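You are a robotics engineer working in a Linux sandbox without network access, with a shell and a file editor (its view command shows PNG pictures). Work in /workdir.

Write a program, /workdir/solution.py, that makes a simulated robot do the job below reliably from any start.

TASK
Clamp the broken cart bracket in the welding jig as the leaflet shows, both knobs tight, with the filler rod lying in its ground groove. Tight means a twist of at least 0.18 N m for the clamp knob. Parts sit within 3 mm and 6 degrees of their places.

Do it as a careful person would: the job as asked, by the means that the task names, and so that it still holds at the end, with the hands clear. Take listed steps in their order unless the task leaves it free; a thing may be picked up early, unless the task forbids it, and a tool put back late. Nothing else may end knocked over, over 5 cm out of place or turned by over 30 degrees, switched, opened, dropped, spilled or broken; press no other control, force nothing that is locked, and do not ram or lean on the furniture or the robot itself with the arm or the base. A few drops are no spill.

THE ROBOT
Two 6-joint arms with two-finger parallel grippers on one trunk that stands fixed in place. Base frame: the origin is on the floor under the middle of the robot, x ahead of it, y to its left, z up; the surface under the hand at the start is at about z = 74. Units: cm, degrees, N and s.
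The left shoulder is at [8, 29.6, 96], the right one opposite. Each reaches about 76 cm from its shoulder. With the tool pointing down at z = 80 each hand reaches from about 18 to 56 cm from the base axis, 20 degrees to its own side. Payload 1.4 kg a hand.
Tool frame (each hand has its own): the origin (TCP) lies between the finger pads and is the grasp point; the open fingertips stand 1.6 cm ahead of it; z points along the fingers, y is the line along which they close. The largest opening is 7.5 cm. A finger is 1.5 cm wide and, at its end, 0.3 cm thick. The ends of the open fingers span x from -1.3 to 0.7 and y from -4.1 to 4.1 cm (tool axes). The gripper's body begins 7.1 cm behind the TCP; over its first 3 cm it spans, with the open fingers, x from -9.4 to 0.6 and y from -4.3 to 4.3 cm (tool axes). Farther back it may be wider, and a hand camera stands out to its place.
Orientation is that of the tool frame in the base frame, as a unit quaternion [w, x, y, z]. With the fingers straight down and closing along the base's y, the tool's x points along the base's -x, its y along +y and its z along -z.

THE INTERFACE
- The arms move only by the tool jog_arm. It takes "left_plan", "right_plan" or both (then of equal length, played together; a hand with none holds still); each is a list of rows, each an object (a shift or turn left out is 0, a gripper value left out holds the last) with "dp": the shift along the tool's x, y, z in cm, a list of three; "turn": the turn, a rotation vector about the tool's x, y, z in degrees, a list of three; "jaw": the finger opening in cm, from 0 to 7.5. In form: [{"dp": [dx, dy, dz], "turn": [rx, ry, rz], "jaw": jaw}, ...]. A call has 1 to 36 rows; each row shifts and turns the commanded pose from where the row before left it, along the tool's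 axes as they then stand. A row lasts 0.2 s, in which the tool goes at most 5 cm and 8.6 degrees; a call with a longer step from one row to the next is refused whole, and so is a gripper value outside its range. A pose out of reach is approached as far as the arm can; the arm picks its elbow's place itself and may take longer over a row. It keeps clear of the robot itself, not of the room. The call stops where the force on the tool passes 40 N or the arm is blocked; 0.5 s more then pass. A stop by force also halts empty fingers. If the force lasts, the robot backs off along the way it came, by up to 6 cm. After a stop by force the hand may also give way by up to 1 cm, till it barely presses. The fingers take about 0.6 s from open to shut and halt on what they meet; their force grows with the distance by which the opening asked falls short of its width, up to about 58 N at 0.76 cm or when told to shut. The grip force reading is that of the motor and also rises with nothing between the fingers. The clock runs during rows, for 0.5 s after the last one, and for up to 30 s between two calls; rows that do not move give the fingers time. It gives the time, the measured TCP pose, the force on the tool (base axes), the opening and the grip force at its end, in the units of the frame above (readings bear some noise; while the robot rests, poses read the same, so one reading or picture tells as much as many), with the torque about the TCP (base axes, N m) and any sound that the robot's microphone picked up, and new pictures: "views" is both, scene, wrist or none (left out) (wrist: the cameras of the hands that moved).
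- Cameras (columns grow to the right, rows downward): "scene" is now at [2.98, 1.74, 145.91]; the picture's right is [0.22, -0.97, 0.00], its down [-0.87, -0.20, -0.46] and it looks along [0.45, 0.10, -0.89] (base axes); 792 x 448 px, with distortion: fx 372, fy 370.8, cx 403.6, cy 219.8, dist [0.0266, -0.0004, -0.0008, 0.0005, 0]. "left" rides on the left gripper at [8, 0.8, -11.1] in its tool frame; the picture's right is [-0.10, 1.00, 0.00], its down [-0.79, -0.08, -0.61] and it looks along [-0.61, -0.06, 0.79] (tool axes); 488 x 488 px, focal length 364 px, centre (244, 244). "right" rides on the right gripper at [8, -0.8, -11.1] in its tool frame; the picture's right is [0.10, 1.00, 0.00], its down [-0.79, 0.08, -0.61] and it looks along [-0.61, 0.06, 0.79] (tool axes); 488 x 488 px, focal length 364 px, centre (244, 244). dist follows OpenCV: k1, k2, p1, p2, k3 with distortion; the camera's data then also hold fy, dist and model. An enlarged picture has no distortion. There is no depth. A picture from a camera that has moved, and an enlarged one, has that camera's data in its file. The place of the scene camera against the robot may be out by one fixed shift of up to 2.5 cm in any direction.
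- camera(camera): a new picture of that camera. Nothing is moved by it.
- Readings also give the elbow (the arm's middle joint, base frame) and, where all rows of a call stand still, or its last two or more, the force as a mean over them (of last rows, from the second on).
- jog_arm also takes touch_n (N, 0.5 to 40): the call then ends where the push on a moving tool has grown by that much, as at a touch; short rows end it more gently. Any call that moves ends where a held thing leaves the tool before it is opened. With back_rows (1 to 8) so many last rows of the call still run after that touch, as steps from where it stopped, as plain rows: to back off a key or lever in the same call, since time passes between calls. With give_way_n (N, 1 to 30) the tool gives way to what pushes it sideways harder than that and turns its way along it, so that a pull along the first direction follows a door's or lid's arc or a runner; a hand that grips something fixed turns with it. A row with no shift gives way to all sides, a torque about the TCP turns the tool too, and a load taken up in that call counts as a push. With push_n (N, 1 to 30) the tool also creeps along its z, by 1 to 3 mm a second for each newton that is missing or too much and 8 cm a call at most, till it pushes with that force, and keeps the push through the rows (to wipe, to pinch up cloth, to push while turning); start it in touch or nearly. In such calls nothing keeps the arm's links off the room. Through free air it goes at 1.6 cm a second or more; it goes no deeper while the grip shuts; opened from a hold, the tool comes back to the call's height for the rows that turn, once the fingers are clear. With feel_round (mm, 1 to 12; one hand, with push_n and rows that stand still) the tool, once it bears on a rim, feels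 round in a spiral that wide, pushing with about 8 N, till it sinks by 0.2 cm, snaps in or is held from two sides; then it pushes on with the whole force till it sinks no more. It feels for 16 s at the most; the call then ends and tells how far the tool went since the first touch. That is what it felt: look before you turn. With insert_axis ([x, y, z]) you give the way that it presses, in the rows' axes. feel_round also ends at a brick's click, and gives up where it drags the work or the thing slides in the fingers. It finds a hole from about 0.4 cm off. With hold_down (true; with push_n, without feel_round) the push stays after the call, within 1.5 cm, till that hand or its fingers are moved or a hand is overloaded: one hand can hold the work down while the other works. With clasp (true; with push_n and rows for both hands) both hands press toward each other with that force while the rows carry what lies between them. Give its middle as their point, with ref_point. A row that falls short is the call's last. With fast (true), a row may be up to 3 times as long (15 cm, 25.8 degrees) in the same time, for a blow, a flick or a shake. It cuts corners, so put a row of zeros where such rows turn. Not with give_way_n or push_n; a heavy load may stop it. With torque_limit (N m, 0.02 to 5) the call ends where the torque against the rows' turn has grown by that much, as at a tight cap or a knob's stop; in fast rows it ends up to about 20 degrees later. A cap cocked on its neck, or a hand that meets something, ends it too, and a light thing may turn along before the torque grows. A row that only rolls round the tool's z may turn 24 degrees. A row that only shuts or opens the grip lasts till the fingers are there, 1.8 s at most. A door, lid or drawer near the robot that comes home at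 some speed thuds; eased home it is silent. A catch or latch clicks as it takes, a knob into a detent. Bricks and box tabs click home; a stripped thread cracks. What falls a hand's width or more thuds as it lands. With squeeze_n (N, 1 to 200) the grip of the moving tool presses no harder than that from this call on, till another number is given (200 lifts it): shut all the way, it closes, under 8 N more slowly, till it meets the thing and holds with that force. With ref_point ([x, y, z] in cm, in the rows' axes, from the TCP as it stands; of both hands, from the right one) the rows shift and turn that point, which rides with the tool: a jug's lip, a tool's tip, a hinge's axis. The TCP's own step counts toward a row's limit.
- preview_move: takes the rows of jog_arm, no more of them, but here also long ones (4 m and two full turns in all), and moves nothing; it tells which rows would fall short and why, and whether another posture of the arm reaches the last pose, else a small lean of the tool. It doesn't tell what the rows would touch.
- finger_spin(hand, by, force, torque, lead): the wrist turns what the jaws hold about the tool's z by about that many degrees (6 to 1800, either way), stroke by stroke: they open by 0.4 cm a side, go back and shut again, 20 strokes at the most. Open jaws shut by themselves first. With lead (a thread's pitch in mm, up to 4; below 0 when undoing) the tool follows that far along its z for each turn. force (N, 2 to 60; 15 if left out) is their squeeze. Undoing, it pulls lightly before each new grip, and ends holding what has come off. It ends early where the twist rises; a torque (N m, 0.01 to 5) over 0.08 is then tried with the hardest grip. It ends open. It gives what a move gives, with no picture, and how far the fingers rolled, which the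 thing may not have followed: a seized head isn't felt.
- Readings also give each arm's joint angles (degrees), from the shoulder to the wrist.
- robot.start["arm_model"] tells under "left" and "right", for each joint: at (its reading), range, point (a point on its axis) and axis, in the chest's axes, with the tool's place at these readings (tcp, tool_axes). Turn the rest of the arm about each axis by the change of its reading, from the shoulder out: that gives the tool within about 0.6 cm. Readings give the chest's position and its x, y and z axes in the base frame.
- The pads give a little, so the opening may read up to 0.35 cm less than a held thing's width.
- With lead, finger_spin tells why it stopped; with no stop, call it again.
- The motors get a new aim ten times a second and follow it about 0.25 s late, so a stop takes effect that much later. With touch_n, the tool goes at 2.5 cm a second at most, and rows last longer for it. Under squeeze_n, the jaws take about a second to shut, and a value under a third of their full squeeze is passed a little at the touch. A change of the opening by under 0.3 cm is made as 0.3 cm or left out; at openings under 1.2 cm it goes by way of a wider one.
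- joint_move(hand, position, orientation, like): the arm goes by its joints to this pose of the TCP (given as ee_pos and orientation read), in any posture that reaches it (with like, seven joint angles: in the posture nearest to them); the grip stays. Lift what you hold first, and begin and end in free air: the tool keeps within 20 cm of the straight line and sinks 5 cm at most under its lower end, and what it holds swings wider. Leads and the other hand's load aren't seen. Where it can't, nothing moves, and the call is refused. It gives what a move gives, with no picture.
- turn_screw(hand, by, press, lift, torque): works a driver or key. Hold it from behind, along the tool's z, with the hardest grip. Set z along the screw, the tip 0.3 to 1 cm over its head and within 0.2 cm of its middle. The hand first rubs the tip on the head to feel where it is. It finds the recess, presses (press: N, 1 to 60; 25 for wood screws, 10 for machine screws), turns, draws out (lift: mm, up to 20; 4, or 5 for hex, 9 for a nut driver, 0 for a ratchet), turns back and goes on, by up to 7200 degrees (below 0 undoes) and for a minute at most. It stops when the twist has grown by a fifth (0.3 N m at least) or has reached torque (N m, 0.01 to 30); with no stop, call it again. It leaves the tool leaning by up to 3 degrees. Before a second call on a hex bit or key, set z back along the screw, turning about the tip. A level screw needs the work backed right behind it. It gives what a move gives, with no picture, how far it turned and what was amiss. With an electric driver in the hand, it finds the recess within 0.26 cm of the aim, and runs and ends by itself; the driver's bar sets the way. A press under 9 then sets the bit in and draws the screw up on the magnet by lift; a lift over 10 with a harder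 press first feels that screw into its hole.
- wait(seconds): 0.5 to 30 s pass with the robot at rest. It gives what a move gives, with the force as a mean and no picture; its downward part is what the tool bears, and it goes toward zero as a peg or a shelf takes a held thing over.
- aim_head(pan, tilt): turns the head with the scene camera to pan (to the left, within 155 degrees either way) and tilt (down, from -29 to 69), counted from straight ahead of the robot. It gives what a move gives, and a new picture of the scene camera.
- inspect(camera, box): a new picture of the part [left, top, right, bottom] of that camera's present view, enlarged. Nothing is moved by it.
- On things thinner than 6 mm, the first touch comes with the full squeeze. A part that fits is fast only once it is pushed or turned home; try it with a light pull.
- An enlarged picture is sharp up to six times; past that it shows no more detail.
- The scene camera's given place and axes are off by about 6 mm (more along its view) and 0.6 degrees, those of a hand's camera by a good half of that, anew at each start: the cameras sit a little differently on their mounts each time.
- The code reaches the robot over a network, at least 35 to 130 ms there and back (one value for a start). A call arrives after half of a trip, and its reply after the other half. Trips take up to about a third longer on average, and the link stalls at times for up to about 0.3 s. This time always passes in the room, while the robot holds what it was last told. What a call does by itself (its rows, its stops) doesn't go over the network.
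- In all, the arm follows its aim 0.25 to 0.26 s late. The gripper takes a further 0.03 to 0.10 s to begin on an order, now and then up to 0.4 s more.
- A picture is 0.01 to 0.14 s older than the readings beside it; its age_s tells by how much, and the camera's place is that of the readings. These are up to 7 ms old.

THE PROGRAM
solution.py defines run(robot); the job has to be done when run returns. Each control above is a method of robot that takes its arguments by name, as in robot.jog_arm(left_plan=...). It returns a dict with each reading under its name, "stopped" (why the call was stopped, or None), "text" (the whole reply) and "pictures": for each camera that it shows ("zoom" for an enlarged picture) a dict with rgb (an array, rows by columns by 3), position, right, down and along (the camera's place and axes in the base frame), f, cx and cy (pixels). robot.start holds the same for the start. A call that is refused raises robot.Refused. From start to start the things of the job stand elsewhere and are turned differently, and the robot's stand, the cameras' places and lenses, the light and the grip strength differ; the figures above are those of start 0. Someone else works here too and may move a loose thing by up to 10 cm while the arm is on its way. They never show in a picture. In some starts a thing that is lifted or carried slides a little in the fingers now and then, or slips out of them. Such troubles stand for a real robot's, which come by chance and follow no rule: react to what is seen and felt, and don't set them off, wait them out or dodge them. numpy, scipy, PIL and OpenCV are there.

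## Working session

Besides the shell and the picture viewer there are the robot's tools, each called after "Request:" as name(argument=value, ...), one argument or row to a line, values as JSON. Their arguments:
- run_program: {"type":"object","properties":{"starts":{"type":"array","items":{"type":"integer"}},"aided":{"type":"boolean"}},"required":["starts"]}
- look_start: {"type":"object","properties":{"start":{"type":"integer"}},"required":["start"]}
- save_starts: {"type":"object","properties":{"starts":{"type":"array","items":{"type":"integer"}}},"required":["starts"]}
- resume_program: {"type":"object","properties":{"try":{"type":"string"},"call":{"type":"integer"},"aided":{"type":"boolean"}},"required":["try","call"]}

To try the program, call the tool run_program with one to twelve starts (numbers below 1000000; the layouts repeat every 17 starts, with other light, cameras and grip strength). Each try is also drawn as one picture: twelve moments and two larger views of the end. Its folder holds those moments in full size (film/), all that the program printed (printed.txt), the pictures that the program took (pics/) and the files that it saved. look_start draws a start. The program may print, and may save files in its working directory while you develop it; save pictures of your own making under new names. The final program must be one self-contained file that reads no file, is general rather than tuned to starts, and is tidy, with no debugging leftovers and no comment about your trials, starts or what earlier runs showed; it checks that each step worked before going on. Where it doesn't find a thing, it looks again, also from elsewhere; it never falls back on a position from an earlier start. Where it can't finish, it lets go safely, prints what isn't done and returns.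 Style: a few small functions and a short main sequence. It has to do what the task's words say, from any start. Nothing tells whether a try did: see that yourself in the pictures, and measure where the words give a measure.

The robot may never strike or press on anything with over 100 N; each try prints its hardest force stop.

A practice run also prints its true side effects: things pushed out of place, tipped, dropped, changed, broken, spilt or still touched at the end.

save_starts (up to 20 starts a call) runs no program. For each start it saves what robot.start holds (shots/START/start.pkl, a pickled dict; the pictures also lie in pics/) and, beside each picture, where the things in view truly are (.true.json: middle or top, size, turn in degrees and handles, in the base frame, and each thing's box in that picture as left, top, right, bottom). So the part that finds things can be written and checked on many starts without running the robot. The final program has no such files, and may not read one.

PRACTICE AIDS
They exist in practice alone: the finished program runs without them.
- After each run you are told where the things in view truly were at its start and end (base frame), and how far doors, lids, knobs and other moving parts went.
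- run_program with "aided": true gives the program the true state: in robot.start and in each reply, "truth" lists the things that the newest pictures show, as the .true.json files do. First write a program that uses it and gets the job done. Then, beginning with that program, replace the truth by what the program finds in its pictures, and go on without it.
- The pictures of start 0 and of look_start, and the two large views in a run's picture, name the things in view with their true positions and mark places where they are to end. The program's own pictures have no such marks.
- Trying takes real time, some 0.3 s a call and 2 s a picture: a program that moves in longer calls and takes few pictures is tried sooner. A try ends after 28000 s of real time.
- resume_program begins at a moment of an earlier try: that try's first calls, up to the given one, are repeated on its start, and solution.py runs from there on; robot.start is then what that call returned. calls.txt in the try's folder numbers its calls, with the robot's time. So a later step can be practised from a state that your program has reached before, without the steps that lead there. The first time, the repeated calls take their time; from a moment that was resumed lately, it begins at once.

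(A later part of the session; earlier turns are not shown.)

```bash
cd /workdir; cat src/a_math.py src/c_parts.py src/g_bench.py
```

```text
"""Sets up the broken cart bracket in the welding jig, in the order that the leaflet shows.

Lengths are in cm and angles in degrees. A pose is a 4 x 4 matrix; a motion is six numbers, a
rotation vector and a shift. Everything is measured by fitting edge models of the parts to pictures.
"""
import collections
import functools
import itertools

import cv2
import numpy as np
from scipy import ndimage
from scipy.spatial import ConvexHull
from scipy.spatial.transform import Rotation

TABLE = 74.0
SIDE = {"left": 1.0, "right": -1.0}
X, Y, UP = np.eye(3)
DOWN = np.diag([-1.0, 1.0, -1.0])


class Trouble(Exception):
    """A step that did not work."""


# ---------------------------------------------------------------- poses

def rot(vector):
    return cv2.Rodrigues(np.radians(np.asarray(vector, float)))[0]


def rotvec(R):
    return Rotation.from_matrix(R).as_rotvec(degrees=True)


def pose(place=(0, 0, 0), R=None):
    T = np.eye(4)
    T[:3, 3] = place
    if R is not None:
        T[:3, :3] = R
    return T


def flat(x=0.0, y=0.0, z=0.0, yaw=0.0):
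    return pose((x, y, z), rot(yaw * UP))


def inv(T):
    return pose(-T[:3, :3].T @ T[:3, 3], T[:3, :3].T)


def apply(T, points):
    return points @ T[:3, :3].T + T[:3, 3]


def about(place, vector):
    """A turn about an axis through a place; also for many at once."""
    R = Rotation.from_rotvec(vector, degrees=True).as_matrix()
    T = np.zeros((*R.shape[:-2], 4, 4)) + np.eye(4)
    T[..., :3, :3], T[..., :3, 3] = R, place - (R @ place[..., None])[..., 0]
    return T


def moved(T, motion):
    return pose(T[:3, 3] + motion[3:], rot(motion[:3]) @ T[:3, :3])


def motion_between(A, B):
    return np.r_[rotvec(B[:3, :3] @ A[:3, :3].T), B[:3, 3] - A[:3, 3]]


def raised(T, height):
    return pose(height * UP) @ T


def heading(T):
    return bearing(T[:, 0])


def bearing(vector):
    return np.degrees(np.arctan2(vector[1], vector[0]))


def righting(direction):
    """The smallest turn that brings a direction upward."""
    return unit(np.cross(direction, UP) + 1e-7 * X) * np.degrees(np.arccos(np.clip(unit(direction)[2], -1, 1)))


def norm(vectors):
    return np.linalg.norm(vectors, axis=-1)


def unit(vectors):
    return vectors / np.maximum(norm(vectors), 1e-9)[..., None]


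def spread(turn, shift):
    """The covariance of a motion with these standard deviations."""
    return np.diag(np.r_[np.ones(3) * turn, np.ones(3) * shift] ** 2)


def tool(place, yaw=0.0, tilt=0.0, lean=0.0):
    """A tool pose: pointing down, leant sideways, tilted away from its camera, then turned."""
    return pose(place, rot([0, 0, yaw]) @ rot([0, -tilt, 0]) @ rot([lean, 0, 0]) @ DOWN)


def tool_numbers(T):
    """The place, yaw, tilt and lean of a tool pose."""
    angles = Rotation.from_matrix(T[:3, :3] @ DOWN).as_euler("ZYX", degrees=True)
    return np.r_[T[:3, 3], angles * [1, -1, 1]]
# ---------------------------------------------------------------- the jig and its parts

PLATE, BOSS = 1.65, 2.34                      # heights of the jig's plate and of its bosses
PIN_X, PIN_Y = -1.15, 8.6
STUD_X, DOWEL_X, POST_Y = 2.07, 4.7, 4.245
STUD_TOP, DOWEL_TOP = 6.23, 5.95


def post(radius, tip_radius, taper, x, y, bottom, top):
    return convex(level(circle(radius, x, y), bottom), level(circle(radius, x, y), top - taper),
                  level(circle(tip_radius, x, y), top), foot=False)


def jig_shape():
    shape = prism(oblong(-6.7, 6.7, -13.62, 13.62, 0.6), 0, PLATE) + rim(oblong(-4.3, 1.95, -1.7, 1.7), PLATE)
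    for s in (1, -1):
        shape += prism(circle(1.525, PIN_X, s * PIN_Y), PLATE, BOSS, foot=False)
        shape += rim(circle(0.66, PIN_X, s * PIN_Y), BOSS)
        shape += post(0.39, 0.3, 0.1, STUD_X, s * POST_Y, PLATE, STUD_TOP)
        shape += post(0.3, 0.15, 0.25, DOWEL_X, s * POST_Y, PLATE, DOWEL_TOP)
    return shape


def half_shape(head):
    """Half of the bracket: a head around the origin, and a bevelled shank along -y."""
    def rings(outline):
        return [level(np.vstack([outline, [-1.47, -length], [1.47, -length]]), z)
                for length, z in ((8.55, 0), (8.55, 1.585), (8.13, 2))]

    return (skin(*rings(head)) + rim(circle(0.66), 2) + solid(level(head, 0), level(head, 2))
            + solid(*rings([[1.47, 0], [-1.47, 0]])))


def knob_shape():
    angles = np.arange(0, 360, 9.0)
    star = circle(1, angles=angles) * (1.637 + 0.193 * np.cos(np.radians(5 * angles)))[:, None]
    shape = skin(level(star, 1.15), level(star, 2.07), level(0.872 * star, 2.3)) + prism(circle(0.88), 0, 1.15)
    for k in range(5):
        lobe = np.vstack([star[np.arange(8 * k - 4, 8 * k + 5)], [0, 0]])
        shape += solid(level(lobe, 1.15), level(lobe, 2.07), level(0.872 * lobe, 2.3))
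    return shape


def rest_shape():
    shape = prism(oblong(-3.4, 3.4, -1.5, 1.5), 0, 0.3)
    for x in (-2.22, 2.22):
        shape += prism(oblong(x - 0.4, x + 0.4, -1.5, 1.5), 0.3, 1.4, foot=False)
        for y in (-0.5, 0.5):
            shape += prism(oblong(x - 0.4, x + 0.4, y - 0.15, y + 0.15), 1.4, 1.7, foot=False)
    return shape


def finger_shape(s):
    rings = [level(oblong(-0.706 - 0.728 * (1.644 - z), front, *sorted([s * 0.03, s * (0.03 + thick)])), z)
             for z, front, thick in ((-5, 0.6, 2.35), (-1.127, 0.614, 0.714), (1.644, 0.554, 0.265))]
    shape = skin(*rings, foot=False) + solid(*rings[:2]) + solid(*rings[1:])
    shape.edges[:, 12] = 0
    return shape


SQUARE = oblong(-2.41, 2.41, -2.03, 2.42, 0.43)
SHAPES = {
    "jig": jig_shape(),
    "block": prism(oblong(-3, 3, -1.6, 1.6), 0, 2),
    "pin": convex(*[level(circle(r), z) for r, z in ((0.45, 0), (0.6, 0.15), (0.6, 5.25), (0.45, 5.4))]),
    "heel": prism(oblong(-0.79, 0.79, -6, 6, 0.2), 0, 2.8)
            + rim(circle(0.36, 0, POST_Y), 2.8) + rim(circle(0.36, 0, -POST_Y), 2.8),
    "round": half_shape(circle(2.25, angles=np.linspace(-49.2, 229.2, 32))),
    "square": half_shape(np.vstack([[1.47, -2.03], SQUARE[15:], SQUARE[:15], [-1.47, -2.03]])),
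    "strap": prism(oblong(-4.24, 3.52, -1.08, 1.08, 0.385), 0, 1)
             + rim(circle(0.47), 1) + rim(circle(0.37, DOWEL_X - STUD_X), 1),
    "knob": knob_shape(),
    "rod": prism(circle(0.25), -3.5, 3.5).at(pose((0, 0, 0.25), rot([0, 90, 0]))),
    "pin block": prism(oblong(-2, 2, -4.2, 4.2), 0, 2.3),
    "rod rest": rest_shape(),
}
PERIOD = {"block": 180, "pin": 15, "heel": 180, "knob": 72, "rod": 180, "pin block": 180, "rod rest": 180}
COLOUR = {"block": "copper", "heel": "blue", "strap": "red"}
HOLDERS = {"pin block": ("pin", [flat(0, 2.2, 0.5), flat(0, -2.2, 0.5)]), "rod rest": ("rod", [flat(z=1.4)])}
# Where the fingers take a part, the line along which they close, and a price. Dear grips only move it about.
DEAR = 2
SHANK_GRIPS = [((0, -5, 1.15), X, 1.3), ((0, -7.4, 1.15), X, 1.8), ((0, -2.5, 1), UP, DEAR)]
GRIPS = {
    "block": [((0, 0, 1.85), Y, 0), ((0, 0, 1.85), X, 1.5), ((0, 0, 1), X, DEAR),
              ((-1.5, 0, 1), Y, DEAR), ((-1.5, 0, 1), UP, DEAR)],
    "pin": [((0, 0, 3.95), axis, 0) for axis in level(circle(1)[:12], 0)]
           + [((0, 0, z), Y, DEAR + abs(z - 2.7) / 2) for z in (0.3, 1.2, 1.9, 2.7, 5.1)],
    "heel": [((0, y, 1.95), X, abs(y) / 3) for y in (0, -2, 2, -4.5, 4.5)] + [((0, y, 1.4), UP, DEAR) for y in (-4, 0, 4)],
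    "round": [((0, 0, 1.15), rot(yaw * UP) @ X, abs(yaw) / 30) for yaw in (0, -15, 15, -30, 30)] + SHANK_GRIPS,
    "square": [((0, -0.8, 1.15), X, 0), ((0, 1, 1.15), X, 0.7)] + SHANK_GRIPS,
    "strap": [((x, 0, 0.95), Y, abs(x) / 3) for x in (0, -1.8, 1.5, -3.2, 2.6)] + [((-2.5, 0, 0.5), UP, DEAR)],
    "knob": [((0, 0, 1.75), rot(yaw * UP) @ X, 0) for yaw in range(0, 180, 36)] + [((0, 0, 1.65), Y, DEAR)]
            + [(rot(yaw * UP) @ (0, short, 2.1), rot(yaw * UP) @ X, DEAR + 4 * short)
               for yaw in range(0, 360, 18) for short in (0, 0.35, 0.7)],
    "rod": [((x, 0, 0.25), Y, DEAR * (x != 0) + abs(x) / 5) for x in (0, -1.2, 1.2, -2.6, 2.6, -3.1, 3.1)],
}
# The directions in a part that may point upward when it has fallen over.
FALLEN = {"block": [Y, -X], "pin": [X], "heel": [X, Y], "strap": [Y, -X], "knob": [-UP, X, 0.874 * X + 0.486 * UP],
          "round": [-UP, Y, 0.1 * Y + X, 0.1 * Y - X], "square": [-UP, Y, 0.13 * Y + X, 0.13 * Y - X]}
# The leaflet's steps: a part, its pose in the jig, and the height at which it first meets the jig.
STEPS = [
    ("block", flat(-1.17, 0, 0.34), PLATE),
    ("pin", flat(PIN_X, -PIN_Y, 0.4), BOSS),
    ("pin", flat(PIN_X, PIN_Y, 0.4), BOSS),
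    ("heel", flat(DOWEL_X, 0, PLATE), DOWEL_TOP),
    ("round", flat(PIN_X, PIN_Y, BOSS), 5.8),
    ("square", flat(PIN_X, -PIN_Y, BOSS, 180), 5.8),
    ("strap", flat(STUD_X, POST_Y, 4.42), STUD_TOP),
    ("strap", flat(STUD_X, -POST_Y, 4.42), STUD_TOP),
    ("knob", flat(STUD_X, POST_Y, 5.45), STUD_TOP),
    ("knob", flat(STUD_X, -POST_Y, 5.45), STUD_TOP),
    ("rod", flat(PIN_X, 0, 4), 4.34),
]
# How far from its place the hand stops lowering a part.
RELEASE = {"block": (0, 0, 0.35), "knob": (0, 0, 0.65), "rod": (0.05, 0, 0.42)}
STROKE, PITCH = 72, 0.125    # a knob's turn from lobe to lobe, and its thread
FINGERS = {s: finger_shape(s) for s in (1, -1)}
PALM = (solid(level(oblong(-5.6, 0.6, -4.3, 4.3), -5), level(oblong(-9.4, 0.6, -4.3, 4.3), -7.1),
              level(oblong(-9.4, 0.6, -5, 5), -12))
        + solid(level(circle(3.6, -4.4), -12), level(circle(3.6, -4.4), -20)))
CAMERA_BOX = solid(*[level(oblong(x0, x1, -2.4, 2.4), z) for x0, x1, z in ((0.6, 9, -14.5), (0.6, 10.6, -12.7), (7, 9.1, -10.3))])


def fingers(opening):
    return FINGERS[1].at(pose((0, opening / 2, 0))) + FINGERS[-1].at(pose((0, -opening / 2, 0)))


def rests(kind, fallen=True):
    """The poses in which a thing lies on the ground around the origin: upright, or also fallen over."""
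    for up in [UP] + FALLEN.get(kind, []) * int(fallen):
        T = pose(R=rot(righting(up)))
        shape = SHAPES[kind].at(T)
        yield pose(-np.r_[shape.middle()[:2], shape.corners()[:, 2].min()]) @ T


def levelled(kind, T):
    """A thing's pose turned about its middle to the nearest way in which it can lie."""
    up = max((T[:3, :3] @ rest[2, :3] for rest in rests(kind)), key=lambda up: up[2])
    return about(apply(T, SHAPES[kind].middle()), righting(up)) @ T
# ---------------------------------------------------------------- the bench

class Thing:
    """A part or a holder. `pose` is where it was last, and `seen` whether it is known to be there now.

    `examined` is whether that comes from a close look, `sighting` its pose and the table's colours
    when it was last seen, `seat` the holder and the slot that it is in, `hold` its pose in the frame
    of the tool that has it, and `failed` the arms and grasps with which moving it has gone wrong.
    """

    def __init__(self, kind, seat=None):
        self.kind, self.shape, self.seat = kind, SHAPES[kind], seat
        self.pose, self.seen, self.examined, self.placed = None, False, False, False
        self.sighting, self.hold, self.failed = None, None, []

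    def astray(self):
        """Whether it may have fallen or rolled, so that only a close look tells how it lies."""
        if self.pose is None or self.seat or self.placed:
            return False
        return self.kind in ("pin", "rod") or self.pose[2, 2] < 0.99 or self.pose[2, 3] > TABLE + 0.3


class Bench:
    """The robot and what it knows of the jig, the parts and the table."""

    def __init__(self, robot):
        self.robot = robot
        self.arms = [Arm(robot, name) for name in SIDE]
        self.jig, self.head, self.head_error = None, None, np.eye(4)
        self.table, self.clutter, self.first_colours = None, None, None
        self.things = [Thing(kind) for kind in ("block", "heel", "strap", "strap", "round", "square", "knob", "knob")]
        for kind, (content, slots) in HOLDERS.items():
            holder = Thing(kind)
            self.things += [holder] + [Thing(content, (holder, slot)) for slot in slots]

    def other(self, arm):
        return self.arms[arm is self.arms[0]]

    def look(self, point, width):
        """A picture from the head of what lies within this width around a point."""
        picture = enlarge(self.robot, "scene", self.head, np.asarray(point, float), width)
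        return View(picture, self.head_error @ camera_pose(picture))

    def overview(self):
        corners = self.head.pixels(np.array([[x, y, TABLE] for x in (16, 84) for y in (-56, 56)]))
        low, high = np.maximum(corners.min(0), 0), np.minimum(corners.max(0), self.head.size)
        views = []
        for tile in itertools.product((0, 0.47), repeat=2):
            corner = low + tile * (high - low)
            box = [int(n) for n in (*corner, *(corner + 0.53 * (high - low)))]
            picture = self.robot.inspect(camera="scene", box=box)["pictures"]["zoom"]
            views.append(View(picture, self.head_error @ camera_pose(picture)))
        return Overview(views)

    def find_jig(self):
        """Find the jig, and put the head camera's pose right by it."""
        for pan, tilt in ((0, 58), (8, 54), (-8, 62)):
            self.head = View(self.robot.aim_head(pan=pan, tilt=tilt)["pictures"]["scene"])
            overview, shape = self.overview(), SHAPES["jig"]
            guesses = [T for spot in overview.spots(overview.masks["grey"], 8)
                       for _, T in search(shape, 360, self.head, spot, 6)[:2]]
            fits = [fit(shape, T, overview.views, spread([0.5, 0.5, 4], [1, 1, 1.5]), 0.8) for T in guesses]
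            seen, score, _ = max(fits, key=lambda result: result[1], default=(None, 0, None))
            if score > 0.55:
                seen, _, _ = fit(shape, seen, [self.look(seen[:3, 3] + 2 * UP, 19)], spread(0.5, 1))
                self.jig = flat(*seen[:2, 3], TABLE, heading(seen))
                self.head_error = self.jig @ inv(seen)
                self.head.camera = self.head_error @ self.head.camera
                return
        raise Trouble("the jig was not found")

    def survey(self):
        """Find the loose things, where they were or else anywhere on the table."""
        self.table = self.overview()
        if self.first_colours is None:
            self.first_colours = self.table.colours
        loose = [thing for thing in self.things if not thing.placed and not thing.seat]
        for thing in loose:
            self.record(thing, None)
            if thing.pose is not None and not thing.astray():
                T, score, _ = fit(self.filled(thing), thing.pose, self.table.views, ON_TABLE)
                self.record(thing, T if score > 0.55 else None)
        for thing in loose:
            if not thing.seen and not thing.astray():
                self.record(thing, self.table.find(thing.kind, self.filled(thing), self.taken()))
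        self.clutter = self.table.clutter(self.taken())

    def record(self, thing, T):
        """Note that a thing, with what is in it, was seen at a pose, or not seen."""
        for each, slot in [(thing, np.eye(4))] + [(content, content.seat[1]) for content in self.contents(thing)]:
            each.seen, each.examined = T is not None, False
            if each.seen:
                each.pose, each.sighting = T @ slot, (T @ slot, self.table.colours)

    def scene(self, without=None):
        """The shape of the jig and of all things that are seen."""
        return sum((t.shape.at(t.pose) for t in self.things if t.seen and t is not without), SHAPES["jig"].at(self.jig))

    def taken(self):
        return self.table.covered_by(self.scene())

    def twins(self, thing):
        return [other for other in self.things if other.seen and other.kind == thing.kind and other is not thing]

    def contents(self, holder):
        return [thing for thing in self.things if thing.seat and thing.seat[0] is holder]

    def filled(self, holder):
        return sum((thing.shape.at(thing.seat[1]) for thing in self.contents(holder)), holder.shape)

    def heights(self, without=None):
        """How high everything but this thing stands in each cell."""
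        return np.maximum(self.clutter, height_map(self.scene(without)))

    def fixture(self, without=None):
        """The jig with the parts that are in it, in its own frame."""
        return sum((t.shape.at(inv(self.jig) @ t.pose) for t in self.things if t.placed and t is not without),
                   SHAPES["jig"])


def calibrate_camera(arm):
    """Find where the hand's camera sits from the fingers in its pictures."""
    covariance = spread(0.25, 0.35)
    for opening in (6.5, 4, 1.5):
        arm.grip(opening)
        view = arm.look()
        view.screen, view.size[1] = Shape(), 320
        seen, score, information = sweep(fingers(arm.opening), arm.pose, view, covariance, 0.8)
        DBG('mount', arm.name, opening, arm.opening, score, (inv(seen) @ view.camera)[:3, 3], view=view, shapes=[fingers(arm.opening).at(seen)])
        if score > 0.3:
            arm.mount = inv(seen) @ view.camera
            covariance = np.linalg.inv(np.linalg.inv(covariance) + information / 10)


def sight_jig(bench, arm, view, distance, turns=(0,)):
    seen, score, information = sweep(bench.fixture(), bench.jig, view, spread(3, 3), distance, turns)
    DBG('jig', arm.name, score, motion_between(bench.jig, seen), view=view, shapes=[bench.fixture().at(seen)])
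    if score > 0.4:
        arm.learn(seen, bench.jig, information)
    return score > 0.4


def calibrate(bench, arm):
    """Learn the arm's errors by looking at the jig from several sides."""
    middle = bench.jig[:3, 3] + 3 * UP
    sight_jig(bench, arm, arm.look(middle, 55), 10, (-6, -3, 0, 3, 6))
    for k, (yaw, tilt, distance) in enumerate(((35, 20, 36), (5, 20, 28), (80, 20, 26), (30, 35, 25))):
        if not arm.move(arm.viewpoint(middle, -yaw * arm.side, tilt, distance), spare=3, rest=8):
            arm.follow([], rest=15)
        if k == 0:
            calibrate_camera(arm)
            arm.grip(7.5)
        sight_jig(bench, arm, arm.look(), 4, (-3, 0, 3))
    arm.move(arm.home, rest=4, jaw=3)
```

```bash
cd /workdir; cat src/f_arm.py src/j_knob.py; cat x9.py; cat st.py; cat final.py
```

```text
# ---------------------------------------------------------------- the arms

UPPER_ARM, FOREARM = 26.4, 25.22
ERROR_SPREAD = np.r_[1.5, 1.2, 1.2, 4, 1.5, 1.5, 0.15, 0.25, 0.3, 0.3, 0.5, 0.5, 0.1, 2, 2, 1, 0.1, 0.1, 0.1]


def posture(side, T):
    """For tool poses: the joints' places and axes, and how many cm (or 5 degrees) are left to a limit."""
    x, z = T[..., :3, 0], T[..., :3, 2]
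    base = np.broadcast_to([6.0, 30.0 * side, 96.0], x.shape)
    hand = T[..., :3, 3] - 16.63 * z - 4.4 * x
    out = unit((hand - base) * [1, 1, 0])
    across = np.cross(UP, out)
    link = unit(z - across * (z * across).sum(-1, keepdims=True))
    swivel = np.cross(across, link)
    shoulder, wrist = base + 2 * out, hand - 7.4 * link
    span, line = norm(wrist - shoulder)[..., None], unit(wrist - shoulder)
    along = np.minimum((UPPER_ARM ** 2 - FOREARM ** 2 + span ** 2) / (2 * span), UPPER_ARM)
    elbow = shoulder + along * line + np.sqrt(np.maximum(UPPER_ARM ** 2 - along ** 2, 0)) * np.cross(line, across)

    def angle(a, b, axis):
        return np.degrees(np.arctan2((np.cross(a, b) * axis).sum(-1), (a * b).sum(-1)))

    spare = np.min([UPPER_ARM + FOREARM - span[..., 0],
                    (88 - abs(angle(wrist - elbow, link, across) - 13.76)) / 5,
                    (88 - abs(angle(link, z, swivel))) / 5,
                    (118 - abs(angle(swivel, x, z))) / 5], axis=0)
    places = np.stack([base, shoulder, elbow, wrist, hand, hand], -2)
    return places, np.stack([0 * x + UP, across, across, across, swivel, z], -2), spare


class Arm:
    """One arm. Its readings are off by errors that it learns from pictures; `pose` is the corrected one."""

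    def __init__(self, robot, name):
        self.robot, self.name, self.side = robot, name, SIDE[name]
        self.base = np.array([6.0, 30.0 * self.side, 96.0])
        self.home = tool((22, 32 * self.side, 107), -25 * self.side, 36)
        self.mount = camera_pose({"position": [8.05, 0.78 * self.side, -11.05],
                                  "right": [-0.0975 * self.side, 0.9952, 0],
                                  "down": [-0.787, -0.0771 * self.side, -0.612],
                                  "along": [-0.609, -0.0597 * self.side, 0.7908]})
        self.lens = robot.camera(camera=name)["pictures"][name]
        self.errors, self.sightings = np.zeros(len(ERROR_SPREAD)), []
        self.note(robot.start)
        self.aim, self.load = self.read, None

    def note(self, reply):
        w, x, y, z = reply[self.name + "_orientation"]
        self.read = pose(reply[self.name + "_ee_pos"], Rotation.from_quat([x, y, z, w]).as_matrix())
        self.opening = reply[self.name + "_width"]
        self.force = np.array(reply[self.name + "_wrist_force"])
        self.moment = np.array(reply[self.name + "_moment"])
        return reply

    @property
    def pose(self):
        return self.truly(self.read)

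    def truly(self, read, change=0):
        """The true poses for read ones.

        The errors are an offset of each joint, the sag of the middle joints, a turn and a shift of
        the base, and a shift of the tool.
        """
        offsets, sag, base_turn, base_shift, shift = np.split(self.errors + change, [6, 10, 13, 16])
        places, axes, _ = posture(self.side, read)
        loads = (np.cross((read @ (-3, 0, -9, 1))[..., None, :3] - places, -UP) * axes).sum(-1) / 10
        turns, T = (offsets + np.r_[0, sag, 0] * loads)[..., None] * axes, read @ pose(shift)
        for k in reversed(range(6)):
            T = about(places[..., k, :], turns[..., k, :]) @ T
        return pose(base_shift) @ about(self.base, base_turn) @ T

    def reading_for(self, target):
        read = target
        for _ in range(3):
            read = read @ np.linalg.inv(self.truly(read)) @ target
        return read

    def spare(self, targets):
        """How much reach is left at these true poses."""
        return posture(self.side, self.reading_for(targets))[2]

    def eased(self, read, spare):
        """A read pose shifted or tipped in the arm's plane till it has that much reach left, as far as this helps."""
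        while True:
            out = unit((read[:3, 3] - self.base) * (1, 1, 0))
            tips = about(read[:3, 3], np.outer((-0.3, 0.3), np.cross(UP, out)))
            choices = np.array([np.eye(4), pose(-0.2 * out), pose(0.2 * out), *tips]) @ read
            spares = posture(self.side, choices)[2]
            if spares[0] > min(spare, spares.max() - 0.02):
                return read
            read = choices[spares.argmax()]

    def learn(self, seen, known, information):
        """Take into account that a thing at a known pose showed at another."""
        weight = np.linalg.inv(np.linalg.inv(information / 10 + 0.01 * np.eye(6)) + spread(0.15, 0.08))
        self.sightings.append((self.read, inv(self.pose) @ seen, known, weight))
        for _ in range(3):
            curvature, pull = np.diag(ERROR_SPREAD ** -2), -self.errors / ERROR_SPREAD ** 2
            for read, relative, known, weight in self.sightings:
                shown = self.truly(read) @ relative
                slopes = np.array([motion_between(shown, self.truly(read, change) @ relative) / 0.01
                                   for change in 0.01 * np.eye(len(ERROR_SPREAD))])
                curvature = curvature + slopes @ weight @ slopes.T
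                pull = pull + slopes @ weight @ motion_between(shown, known)
            self.errors = self.errors + np.linalg.solve(curvature, pull)

    def look(self, point=None, width=None):
        """A picture from the hand: the whole of it, or a part this wide around a point."""
        camera = self.pose @ self.mount
        if point is None:
            picture = self.robot.camera(camera=self.name)["pictures"][self.name]
        else:
            picture = enlarge(self.robot, self.name, View(self.lens, camera), point, width)
        view = View(picture, camera, 0.12)
        view.screen = (fingers(self.opening) + PALM).at(self.pose)
        return view

    def viewpoint(self, point, yaw, tilt, distance):
        """The tool pose from which the hand's camera sees a point clear of the fingers."""
        T = tool((0, 0, 0), yaw, tilt)
        return pose(point - apply(T @ self.mount, distance * unit(UP - Y / 4))) @ T

    def reaches(self, aims):
        """Whether the arm can go through these read poses."""
        rows = rows_through([self.read, *aims[:-1:1 + len(aims) // 30], aims[-1]])
        return "short" not in self.robot.preview_move(**{self.name + "_plan": rows})["text"]

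    def follow(self, aims, rest=1, jaw=None, **options):
        """Lead the arm's aim through these read poses, a row each, and let it rest: longer where it is stretched."""
        rest += 10 * (len(aims) > 0 and posture(self.side, aims[-1])[2] < 1.2)
        aims = [self.aim, *aims] + [(aims or [self.aim])[-1]] * rest
        rows = rows_through(aims)
        if jaw is not None:
            rows[0]["jaw"] = float(np.clip(jaw, 0, 7.5))
        for first in range(0, len(rows), 36):
            reply = self.note(self.robot.jog_arm(**{self.name + "_plan": rows[first:first + 36]}, **options))
            if self.load and ("left the tool" in (reply["stopped"] or "") or self.opening < 0.2):
                DBG('   DROP', self.load.kind, self.opening, tool_numbers(self.pose))
                self.load.pose, self.load, self.aim = self.pose @ self.load.hold, None, self.read
                raise Trouble("a part slipped out of the fingers")
            if reply["stopped"] or "out of reach" in reply["text"]:
                DBG('   short', [l for l in reply["text"].split(chr(10)) if 'row' in l], motion_between(self.read, aims[-1]))
                self.aim = self.read
                return False
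        self.aim = aims[-1]
        return True

    def way(self, targets, spare=0.5):
        """The aims that lead through these true poses, bent where the arm would have too little reach left."""
        ends = [self.read] + [self.reading_for(T) for T in targets]
        aims = [self.read] + [self.eased(aim, spare) for A, B in zip(ends, ends[1:]) for aim in path_between(A, B)]
        return [aim for A, B in zip(aims, aims[1:]) for aim in path_between(A, B, 1.45)]

    def move(self, *targets, spare=0.5, **options):
        self.aim = self.read
        return self.follow(self.way(targets, spare), **options)

    def nudge(self, target, origin=None, pace=0.3, **options):
        """Move the aim by as much as lies between two true poses; the first is the hand's if left out."""
        start = self.read if origin is None else self.reading_for(origin)
        end = moved(self.aim, motion_between(start, self.reading_for(target)))
        return self.follow(path_between(self.aim, self.eased(end, 0.15), pace), **options)

    def grip(self, opening, **options):
        self.load = None
        self.follow([], jaw=opening, **options)


def rows_through(poses):
    steps = [inv(A) @ B for A, B in zip(poses, poses[1:])]
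    return [{"dp": step[:3, 3].tolist(), "turn": rotvec(step[:3, :3]).tolist()} for step in steps]


def path_between(A, B, pace=1.0):
    """Tool poses from A to B that keep a held thing level, a row apart."""
    a, b = tool_numbers(A), tool_numbers(B)
    count = int(max(norm((b - a)[:3]) / 3.2, norm((b - a)[3:]) / 5.5) / pace) + 1
    shares = np.linspace(0, 1, count + 1)[1:]
    shares -= np.sin(2 * np.pi * shares) / 20
    return [tool(n[:3], *n[3:]) for n in a + shares[:, None] * (b - a)]
# ---------------------------------------------------------------- the knobs

TIGHT = 0.33    # N m as read: twice what is asked, since the joints' friction shows in the reading


def swing(arm, seat, grasp, start, end, **options):
    """Turn the hand about the axis of a knob, following its thread."""
    angles = np.linspace(start, end, int(abs(end - start) / 7) + 2)[1:]
    aims = [arm.reading_for(seat @ flat(z=PITCH * angle / 360, yaw=angle) @ grasp) for angle in angles]
    done = arm.follow([arm.aim, *path_between(arm.aim, aims[0], 1.4), *aims[1:]], **options)
    DBG('      swing', round(start), round(end), done, arm.force, arm.moment, arm.opening)
    return done


def start_thread(bench, arm, goal, entry):
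    """Set a held knob on its stud and turn it, till it holds against a light pull."""
    for _ in range(3):
        enter(bench, arm, goal, entry)
        hold = arm.load.hold
        seat = flat(*(arm.truly(arm.aim) @ hold)[:3, 3], heading(arm.pose @ hold))
        swing(arm, seat, inv(hold), 0, -STROKE)
        if sink(arm, -1.1) < -0.68:
            sink(arm, 0.9)
            arm.grip(5)
            return swing(arm, seat, inv(hold), -STROKE, 0)
    raise Trouble("the knob does not take its thread")


def sight_knob(bench, arm, knob):
    """Measure how far a knob is screwed on. Gives its pose as the arm has to take it."""
    hand, view = sight_hand(bench, arm)
    seen, score, _ = fit(knob.shape, knob.pose, [view], spread([0.3, 0.3, 8], [0.02, 0.02, 0.2]), 0.3)
    DBG('   knob', score, motion_between(knob.pose, seen), seen[2, 3] - TABLE, view=view, shapes=[knob.shape.at(seen)])
    if score > 0.3:
        knob.pose = raised(knob.pose, seen[2, 3] - knob.pose[2, 3])
    return arm.pose @ inv(hand) @ knob.pose


def turn_knob(arm, seat, grasp):
    """One stroke, in small steps from where the twist rises. Yields the twist after each of those."""
    if not swing(arm, seat, grasp, 0, -STROKE - 1, jaw=0, torque_limit=0.25):
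        for angle in np.arange(heading(inv(seat) @ arm.pose @ inv(grasp)), 4 - STROKE, -6):
            swing(arm, seat, grasp, angle, angle - 6, rest=3)
            yield arm.moment[2]


def tighten(bench, arm, knob, grasp):
    """Screw a knob down until two readings have shown it tight."""
    tight = 0
    for stroke in range(50):
        if stroke % 5 == 0:
            seat = sight_knob(bench, arm, knob)
            arm.nudge(seat @ grasp)
            arm.aim = arm.reading_for(seat @ grasp)
        for twist in turn_knob(arm, seat, grasp):
            tight += twist > TIGHT
            if tight == 2:
                knob.pose = knob.pose @ flat(yaw=heading(inv(seat) @ arm.pose @ inv(grasp)))
                return arm.grip(5)
        swing(arm, seat, grasp, -STROKE, 0, jaw=5)
        seat, knob.pose = (raised(T, -PITCH * STROKE / 360) for T in (seat, knob.pose))
    raise Trouble("the knob does not get tight")
_carry_out = carry_out
def carry_out(bench, kind, goal, entry):
    rng = np.random.default_rng(int(abs(bench.jig[:2, 3]).sum() * 1e5))
    RELEASE['rod'] = (rng.choice([-1, 1]) * rng.uniform(0.3, 0.8), 0, 0.42)
    _carry_out(bench, kind, goal, entry)
import sys,glob,re
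for f in sorted(glob.glob(f'runs/{sys.argv[1]}_start*/dbg.txt'),key=lambda f:int(f.split('start')[1].split('/')[0])):
    out=[];cur=None
    for l in open(f):
        l=l.split('] ',1)[-1].strip()
        if l.startswith('STEP'): w=l.split(); out.append(f' {w[1][:3]}.{w[2][0]}')
        elif l.startswith('FETCH'): out.append(' FETCH')
        elif l.startswith('at '): out.append('+')
        elif l.startswith('put down'): out.append('v')
        elif l.startswith('TROUBLE'): out.append(f'!({l[8:].replace("the ","")})')
        elif l.startswith('DROP'): out.append('DROP')
        elif l.startswith('NOT on'): out.append('N')
        elif l.startswith('UNSEATED'): out.append('U')
        elif l.startswith('Traceback'): out.append('CRASH')
        elif l.startswith('stop') and 'torque grew' not in l: out.append('S')
    print(f.split('start')[1].split('/')[0]+':',''.join(out))
import glob,re,sys
parts=[open(f).read().strip('\n') for f in sorted(glob.glob('src/[a-y]_*.py'))]
text='\n\n\n'.join(parts)+'\n'
lines=[l for l in text.split('\n') if not re.match(r'\s*(DBG\(|else: DBG\(|SNAP\(|@logged)',l)]
text='\n'.join(lines)
text=text.replace('''as trouble:
            continue''',''':
            continue''').replace('Refused) :','Refused):')
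assert 'DBG' not in text and 'SNAP' not in text
open(sys.argv[1] if len(sys.argv)>1 else 'solution.py','w').write(text)
compile(text,'solution.py','exec')
print(len(lines),'lines; longest',max(map(len,lines)))
```

```bash
cd /workdir; ls runs | grep 035; grep -n "STEP\|TROUBLE\|gripped\|sink\| at \|examined\|SEATED" runs/035_start132/dbg.txt | sed -n 1,200p | cut -c1-230 | tail -120
```

```text
035_start106
035_start114
035_start118
035_start122
035_start127
035_start131
035_start132
035_start148
035_start149
035_start166
035_start183
104:[220 387s] STEP pin left 0.07 [ 37.57  -5.44  78.93 -30.05  20.     0.  ] [ 52.98  10.85  79.33 -29.59  20.    -0.  ] twist 0.00 [-0.45  0.26  4.93] 3.00
108:[227 395s]    gripped 1.06 1.20 1.20 [ 0.   -0.09  0.26  0.02  0.13  0.03] [ 0.6 -1.5  1. ]
117:[243 414s]       sink 0.94 [-0.08 -0.21  0.12  0.06  0.02 -0.74] [-2.6  0.9 -0.5] [-0.02 -0.02 -0.01]
118:[244 415s]       at [-0.18 -0.11 -0.04  0.01  0.03 -0.41]
119:[245 416s]       sink 0.54 [ 0.   -0.    0.    0.02 -0.02 -0.46] [-0.8 -0.5  0.5] [0.02 0.04 0.01]
120:[246 417s]       sink 0.54 [-0.1   0.01 -0.16 -0.05 -0.03 -0.6 ] [-0.8 -1.1  0.6] [ 0.03  0.02 -0.02]
121:[247 419s]       sink 0.54 [-0.    0.   -0.    0.03  0.02 -0.43] [-1.3 -0.5  1.9] [-0.01  0.02  0.01]
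124:[256 428s] SEATED pin 0.78 [ 0.48  0.08 -0.02  0.02  0.05  0.11] d047 d048 d049
125:[262 434s] STEP heel right 8.94 [ 56.46 -27.44  76.94  36.21  25.    -0.  ] [39.48 -5.8  76.92 30.   25.    0.  ] twist 0.00 [-0.    0.6   2.92] 3.38
129:[269 442s]    gripped 1.52 1.58 1.58 [-0.22  0.14 -0.01  0.01 -0.03  0.07] [-0.4  0.2  2.4]
132:[275 450s]       sink 0.48 [ 0.01  0.    0.   -0.03  0.08 -0.11] [-3.4 -1.9  9.6] [0.04 0.1  0.01]
133:[276 451s]       sink 0.48 [ 0.   -0.    0.   -0.03 -0.02 -0.09] [-5.2 -3.5 22.6] [0.09 0.05 0.05]
134:[277 452s]       sink -0.56 [ 0.03 -0.13  0.03  0.06  0.    0.12] [-0.1  0.2  7. ] [-0.11  0.25  0.01]
136:[290 466s] STEP heel left 6.84 [37.77 -7.06 76.69 30.26 50.    0.  ] [ 59.32   4.97  78.33 -89.59  50.     0.  ] twist 0.00 [0.   2.94 2.68] 3.38
140:[298 474s]    gripped 1.52 1.58 1.58 [-0.03 -0.07  0.09 -0.07  0.01 -0.02] [ 0.4 -0.5 -0.2]
144:[301 481s] TROUBLE a part slipped out of the fingers
151:[324 533s]    examined heel [54.5  5.5 75. ] 1.04 [52.69  0.15 77.27] [1.   0.01 0.01] -3.56 34 d055 d056 d057
152:[326 565s] STEP heel right 22.51 [53.28  3.43 78.02 88.6  50.   -0.  ] [ 37.61  -5.38  76.94 150.   -40.    -0.  ] twist 15.00 [ 0.74 -3.06  1.4 ] 5.31
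156:[333 575s]    gripped 2.78 2.80 3.51 [ 0.11 -0.04  0.1   0.04  0.11  0.06] [-2.   0.4 -0.4]
159:[339 595s]       sink 0.53 [-1.01 -1.28 -0.15  0.22 -0.1  -0.09] [-1.5  1.   3.9] [-0.03  0.07 -0.02]
160:[340 598s]       sink 0.53 [-0.87 -1.28  0.16  0.18 -0.09 -0.03] [-1.6  0.   6.8] [0.04 0.03 0.  ]
161:[341 601s]       sink -0.74 [ 0.72  0.83 -0.05 -0.08  0.02  0.1 ] [-0.4  1.2  0.1] [-0.03 -0.02 -0.03]
168:[364 638s]    examined heel [39.   -5.75 75.  ] 1.07 [38.01 -6.81 80.35] [ 0.01  1.   -0.  ] 0.35 21 d061 d062 d063
169:[368 662s] STEP heel left 6.93 [ 39.23  -4.68  79.    60.31 -35.     0.  ] [ 59.35   1.03  78.11 -89.59  55.     0.  ] twist 0.00 [ 0.   -1.    2.46] 3.38
173:[376 674s]    gripped 1.54 1.58 1.58 [-0.04 -0.04  0.23  0.04  0.01 -0.12] [0.6 0.7 0.7]
181:[391 710s]       sink 0.86 [-0.07  0.22 -0.11 -0.07 -0.04 -0.59] [ 0.1  0.3 -0.7] [-0.01 -0.01 -0.05]
182:[392 712s]       at [-0.29  0.18 -0.17 -0.14 -0.11 -0.4 ]
183:[393 715s]       sink 0.57 [-0.07 -0.07  0.04 -0.02 -0.04 -0.77] [ 1.8  0.3 -1.4] [-0.03  0.03 -0.04]
184:[394 717s]       sink 0.57 [ 0.11  0.04 -0.11  0.04  0.07 -0.61] [ 2.6 -0.9 -1.5] [-0.02  0.07 -0.03]
185:[395 719s]       sink 0.57 [-0.03 -0.04 -0.07 -0.03 -0.04 -0.36] [ 0.2 -0.7 -0.6] [ 0.    0.   -0.03]
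186:[396 722s]       sink 0.57 [-0.15  0.14 -0.07 -0.05 -0.06 -0.48] [-1.8  0.9  0.3] [-0.17  0.01  0.01]
187:[397 724s]       sink 0.57 [-0.18  0.03  0.08  0.01 -0.   -0.38] [-0.1  0.9  1.7] [-0.13 -0.01 -0.01]
188:[398 727s]       sink 0.57 [-0.03 -0.04 -0.08 -0.03 -0.   -0.45] [-1.7  2.   2.4] [-0.05  0.04 -0.02]
189:[399 730s]       sink 0.57 [-0.15  0.15 -0.07  0.02 -0.03 -0.47] [0.  2.9 4.4] [-0.14 -0.01 -0.03]
190:[400 732s]       sink -0.28 [-0.04 -0.11  0.15  0.02  0.02  0.05] [-0.6  2.9  2.5] [-0.11  0.04 -0.02]
193:[409 742s] SEATED heel 0.92 [ 0.05 -1.53  0.4   0.09 -0.04 -0.01] d068 d069 d070
194:[415 746s] STEP round left 0.37 [53.28 32.32 76.14 85.08 25.   -0.  ] [ 53.42  11.19  78.46 -89.59  25.     0.  ] twist 0.00 [-0.    0.6   2.12] 6.29
198:[422 754s]    gripped 4.52 4.49 4.49 [ 0.5   0.02  0.11 -0.06  0.01 -0.02] [-1.  -0.7  0.3]
206:[437 775s]       sink 1.06 [-0.    0.   -0.    0.07  0.06 -0.76] [-0.4 -0.5 -0.4] [ 0.06 -0.05 -0.05]
207:[438 776s]       at [-0.15 -0.17  0.05  0.06  0.07 -0.38]
208:[439 777s]       sink 0.53 [ 0.   -0.16  0.04 -0.01 -0.03 -0.58] [-0.1 -0.5  0.3] [0.05 0.04 0.  ]
209:[440 778s]       sink 0.53 [-0.    0.16 -0.04 -0.01  0.01 -0.58] [-1.4  0.  -1.2] [ 0.04 -0.05 -0.02]
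210:[441 780s]       sink 0.53 [-0.08 -0.08  0.02 -0.01 -0.   -0.55] [-1.2  0.7  0.1] [-0.01 -0.02 -0.01]
211:[442 781s]       sink 0.53 [ 0.   -0.    0.   -0.03 -0.02 -0.51] [ 0.  -0.4 -0.4] [0.03 0.04 0.  ]
212:[443 782s]       sink 0.53 [-0.    0.04  0.16  0.03 -0.01 -0.55] [ 0.6  0.  -0.2] [ 0.01  0.02 -0.01]
213:[444 783s]       sink 0.53 [-0.26  0.21 -0.15 -0.01 -0.   -0.19] [-1.   1.8  4.7] [ 0.08  0.11 -0.02]
216:[453 793s] SEATED round 0.61 [-0.21 -1.13 -0.39  0.1   0.08  0.11] d075 d076 d077
217:[459 797s] STEP square right 2.64 [ 45.22 -22.54  76.09  15.26 -10.     0.01] [ 53.55  -5.85  78.48 -89.59 -10.    -0.  ] twist 0.00 [ 0.   -0.76  2.14] 6.62
221:[466 805s]    gripped 4.72 4.82 4.82 [ 0.2   0.35 -0.18  0.04 -0.05  0.05] [-1.3 -0.1  1.2]
225:[469 809s] TROUBLE a part slipped out of the fingers
232:[492 840s]    examined square [ 40.  -23.5  75. ] 1.03 [ 46.71 -21.64  74.14] [-0.02 -0.01  1.  ] 0.07 20 d080 d081 d082
233:[494 844s] STEP square right 3.08 [ 47.64 -21.44  76.1   13.    -5.     0.  ] [ 53.56  -7.56  78.44 -89.59  -5.    -0.  ] twist 0.00 [-0.    0.95  2.1 ] 6.62
237:[501 853s]    gripped 4.74 4.82 4.82 [-0.15 -0.37 -0.27 -0.07 -0.    0.1 ] [ 1.2 -0.3  5. ]
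242:[509 869s]       sink 1.08 [-0.09  0.07  0.08  0.01 -0.04 -1.02] [ 0.4 -0.7 -0.1] [-0.04 -0.01  0.01]
243:[510 870s]       at [ 0.28  0.08 -0.    0.05  0.01 -0.68]
244:[511 872s]       sink 0.58 [ 0.    0.17 -0.07 -0.05  0.01 -0.59] [-1.  -1.4 -0.8] [-0.05 -0.01  0.01]
245:[512 874s]       sink 0.58 [ 0.01 -0.16 -0.09  0.06  0.01 -0.59] [-0.3 -0.6  0.2] [-0.06 -0.02 -0.01]
246:[513 875s]       sink 0.58 [-0.01  0.16  0.01  0.03  0.   -0.64] [-0.8 -0.6 -0.1] [-0.02 -0.01 -0.03]
247:[514 877s]       sink 0.58 [ 0.01 -0.16 -0.01 -0.1   0.   -0.54] [-0.2 -0.4 -0.5] [-0.02 -0.04 -0.03]
248:[515 878s]       sink 0.58 [ 0.15  0.17  0.01  0.02  0.04 -0.38] [ 0.  -1.3  2.3] [ 0.12  0.   -0.02]
251:[524 893s] SEATED square 0.62 [ 0.27 -0.95 -0.28  0.11  0.1   0.05] d087 d088 d089
252:[532 905s] STEP strap left 0.29 [37.71 21.26 75.9  31.43 30.    0.  ] [56.    6.25 80.32  0.41 30.   -0.  ] twist 0.00 [-0.68  0.    1.9 ] 3.96
256:[539 913s]    gripped 2.08 2.16 2.16 [ 0.24 -0.18  0.09 -0.01 -0.12  0.03] [-0.2  0.2 -0.8]
260:[542 917s] TROUBLE a part slipped out of the fingers
263:[555 930s]    examined strap [38. 24. 75.] 1.06 [36.73 22.34 75.17] [-0.08  1.    0.01] -0.16 6 d092
264:[557 950s] STEP strap left 15.16 [ 39.06  24.01  76.12  25.67 -25.     0.  ] [ 39.1   -4.98  80.35 -30.    65.    -0.  ] twist 0.00 [-2.83  1.04  0.5 ] 2.80
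268:[564 959s]    gripped 1.00 1.00 1.00 [-0.43  0.26  0.15 -0.01 -0.    0.05] [0.1 0.1 0.4]
271:[570 982s]       sink 0.50 [ 0.12  0.07  0.04 -0.03  0.04 -0.49] [ 0.6  0.9 -0.9] [0.01 0.01 0.03]
272:[571 984s]       sink 0.50 [-0.89 -0.87  0.13  0.17 -0.23 -0.09] [-0.9  0.8  1.7] [0.04 0.08 0.  ]
273:[572 986s]       sink -0.22 [ 0.11  0.03  0.09 -0.02  0.03  0.07] [ 1.2 -1.1 -1.5] [-0.02 -0.01  0.06]
280:[595 1018s]    examined strap [40.   -5.25 75.  ] 0.99 [39.41 -5.77 77.85] [-1.  0.  0.] 0.33 16 d096 d097 d098
281:[597 1020s] STEP strap left 2.44 [ 40.21  -4.38  78.51  60.05 -35.     0.  ] [55.69  6.25 80.02  0.41 55.   -0.  ] twist 0.00 [-0.99  0.    1.6 ] 3.96
285:[604 1031s]    gripped 2.10 2.16 2.16 [ 0.08 -0.21 -0.33 -0.06 -0.03 -0.05] [-0.1  0.2 -0.2]
290:[612 1045s]       sink 1.07 [-0.51 -1.16 -0.01  0.34 -0.22 -0.53] [-1.2  1.1  2.4] [0.01 0.06 0.01]
291:[613 1046s]       at [-0.39 -1.55 -0.19  0.47 -0.23 -0.07]
297:[622 1057s]       sink 0.97 [-0.36 -0.76  0.2   0.32 -0.17 -0.46] [-1.1  0.1  2.1] [ 0.04  0.03 -0.03]
298:[623 1058s]       at [-0.91 -0.54 -0.27  0.32 -0.13 -0.11]
304:[632 1069s]       sink 1.01 [-0.67 -1.01  0.04  0.32 -0.19 -0.53] [-0.4 -0.8  1.8] [ 0.04  0.03 -0.03]
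305:[633 1070s]       at [-0.91 -0.92 -0.27  0.4  -0.26 -0.14]
306:[633 1070s] TROUBLE the strap does not go in
309:[640 1084s]       sink 0.44 [ 0.08 -0.08 -0.11 -0.03 -0.03 -0.27] [0.  1.1 0.1] [-0.01  0.04  0.02]
310:[641 1085s]       sink 0.44 [ 1.1  -0.42 -0.21  0.11  0.17 -0.07] [-1.2  1.1  2.7] [-0.07  0.03 -0.01]
311:[642 1086s]       sink -0.34 [-0.19 -0.1  -0.06  0.02 -0.02  0.06] [ 0.2  0.5 -1. ] [ 0.01 -0.01 -0.02]
318:[666 1119s]    examined strap [43.  10.5 75. ] 0.95 [42.23  9.46 77.22] [-1.    0.04  0.02] -0.26 15 d108 d109 d110
319:[668 1123s] STEP strap left 3.11 [ 42.96  10.72  77.02  60.79 -35.    -0.  ] [57.18  6.26 79.88  0.41 55.   -0.  ] twist 0.00 [0.5  0.   1.46] 3.96
323:[676 1134s]    gripped 2.10 2.16 2.16 [ 0.21  0.33  0.01  0.09 -0.   -0.15] [0.1 0.7 0.4]
333:[694 1162s]       sink 1.07 [-0.3  -0.77  0.1   0.19 -0.18 -0.52] [-1.   0.2  1.9] [ 0.05  0.07 -0.01]
334:[695 1163s]       at [ 0.13 -1.32  1.33  0.08 -0.22 -0.02]
345:[716 1189s]       sink 1.00 [-0.41 -0.76  0.04  0.29 -0.13 -0.53] [-0.8  0.8  1.6] [ 0.01  0.04 -0.01]
346:[717 1190s]       at [ 0.15 -1.57  1.24  0.26  0.   -0.09]
357:[738 1217s]       sink 1.18 [-0.41 -0.76  0.04  0.28 -0.14 -0.69] [-0.9  0.5  2.1] [ 0.05  0.08 -0.04]
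358:[739 1218s]       at [ 0.09 -1.66  1.33  0.09 -0.34 -0.1 ]
359:[739 1218s] TROUBLE the strap does not go in
362:[745 1232s]       sink 0.47 [ 0.   -0.    0.   -0.01 -0.03 -0.58] [-1.9 -1.1 -0.6] [0.04 0.   0.  ]
363:[746 1234s]       sink 0.47 [-1.28 -0.06  0.09 -0.01 -0.18 -0.09] [-2.5 -0.6  2.5] [ 0.04  0.04 -0.03]
370:[770 1270s]    examined strap [55.75 20.5  75.  ] 0.93 [54.95 19.37 77.45] [-1.    0.01  0.  ] -0.06 17 d120 d121 d122
371:[772 1273s] STEP strap left 3.33 [ 54.96  20.83  80.32  89.62 -35.    -0.  ] [53.88  6.24 79.88  0.41 55.   -0.  ] twist 0.00 [-2.8   0.    1.46] 3.96
375:[779 1284s]    gripped 2.12 2.16 2.16 [-0.14 -0.01  0.04  0.03 -0.09  0.01] [0.3 1.1 0.2]
383:[793 1309s]       sink 1.03 [-0.4  -0.86  0.05  0.19 -0.15 -0.6 ] [ 0.1 -0.5  1.1] [ 0.03  0.04 -0.02]
384:[794 1310s]       at [-0.68 -0.6  -0.29  0.34 -0.08 -0.12]
391:[805 1326s]       sink 1.04 [-0.3  -0.91  0.1   0.3  -0.12 -0.58] [-0.7  0.5  2. ] [ 0.04  0.02 -0.01]
392:[806 1327s]       at [-0.34 -0.88  0.16  0.37 -0.19 -0.14]
402:[823 1346s]       sink 1.04 [-0.46 -0.76  0.15  0.3  -0.06 -0.61] [-0.1 -1.   1.2] [0.02 0.   0.02]
403:[824 1347s]       at [-0.34 -0.82  0.02  0.32 -0.16 -0.13]
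404:[824 1347s] TROUBLE the strap does not go in
407:[831 1360s]       sink 0.46 [ 0.12  0.07 -0.07 -0.04  0.02 -0.33] [-0.6  0.5 -0.1] [-0.05  0.06  0.01]
408:[832 1362s]       sink 0.46 [ 0.69 -0.4  -0.16  0.08  0.09 -0.06] [-0.4 -0.9  2.9] [-0.03  0.09  0.  ]
409:[833 1363s]       sink -0.34 [ 0.09  0.05  0.03  0.03 -0.02  0.05] [-1.4  1.2 -0.2] [0.05 0.02 0.02]
416:[857 1395s]    examined strap [43.   10.25 75.  ] 0.95 [42.27  9.16 77.22] [-1.    0.04  0.02] -0.27 15 d132 d133 d134
417:[859 1398s] STEP strap left 3.56 [ 42.96  10.43  78.52  62.1  -35.    -0.  ] [55.68  6.25 79.88  0.41 55.   -0.  ] twist 0.00 [-1.    0.    1.46] 3.96
421:[866 1408s]    gripped 2.10 2.16 2.16 [-0.08 -0.03 -0.31 -0.   -0.03 -0.04] [-0.5  0.   1.1]
428:[878 1426s]       sink 0.91 [-0.47 -0.66  0.15  0.22 -0.09 -0.43] [-1.4  0.2  0.1] [ 0.03  0.05 -0.01]
429:[879 1426s]       at [-0.3  -0.75 -0.16  0.28 -0.09 -0.13]
436:[890 1439s]       sink 0.94 [-0.37 -0.65 -0.06  0.2  -0.11 -0.46] [-0.6  0.7  2.6] [0.04 0.05 0.02]
437:[891 1440s]       at [-0.07 -0.65 -0.02  0.19 -0.19 -0.12]
444:[902 1452s]       sink 1.00 [-0.42 -0.6   0.05  0.27 -0.13 -0.51] [-0.8  0.7  1.3] [0.04 0.02 0.01]
445:[903 1453s]       at [-0.21 -1.    0.28  0.34 -0.21 -0.11]
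446:[903 1453s] TROUBLE the strap does not go in
449:[909 1465s]       sink 0.53 [-0.    0.   -0.    0.03  0.02 -0.59] [-0.7  0.  -0.3] [0.03 0.03 0.03]
450:[910 1466s]       sink 0.53 [-1.03 -0.   -0.01 -0.01 -0.17 -0.1 ] [-0.4  0.3  2.6] [ 0.03  0.03 -0.01]
```

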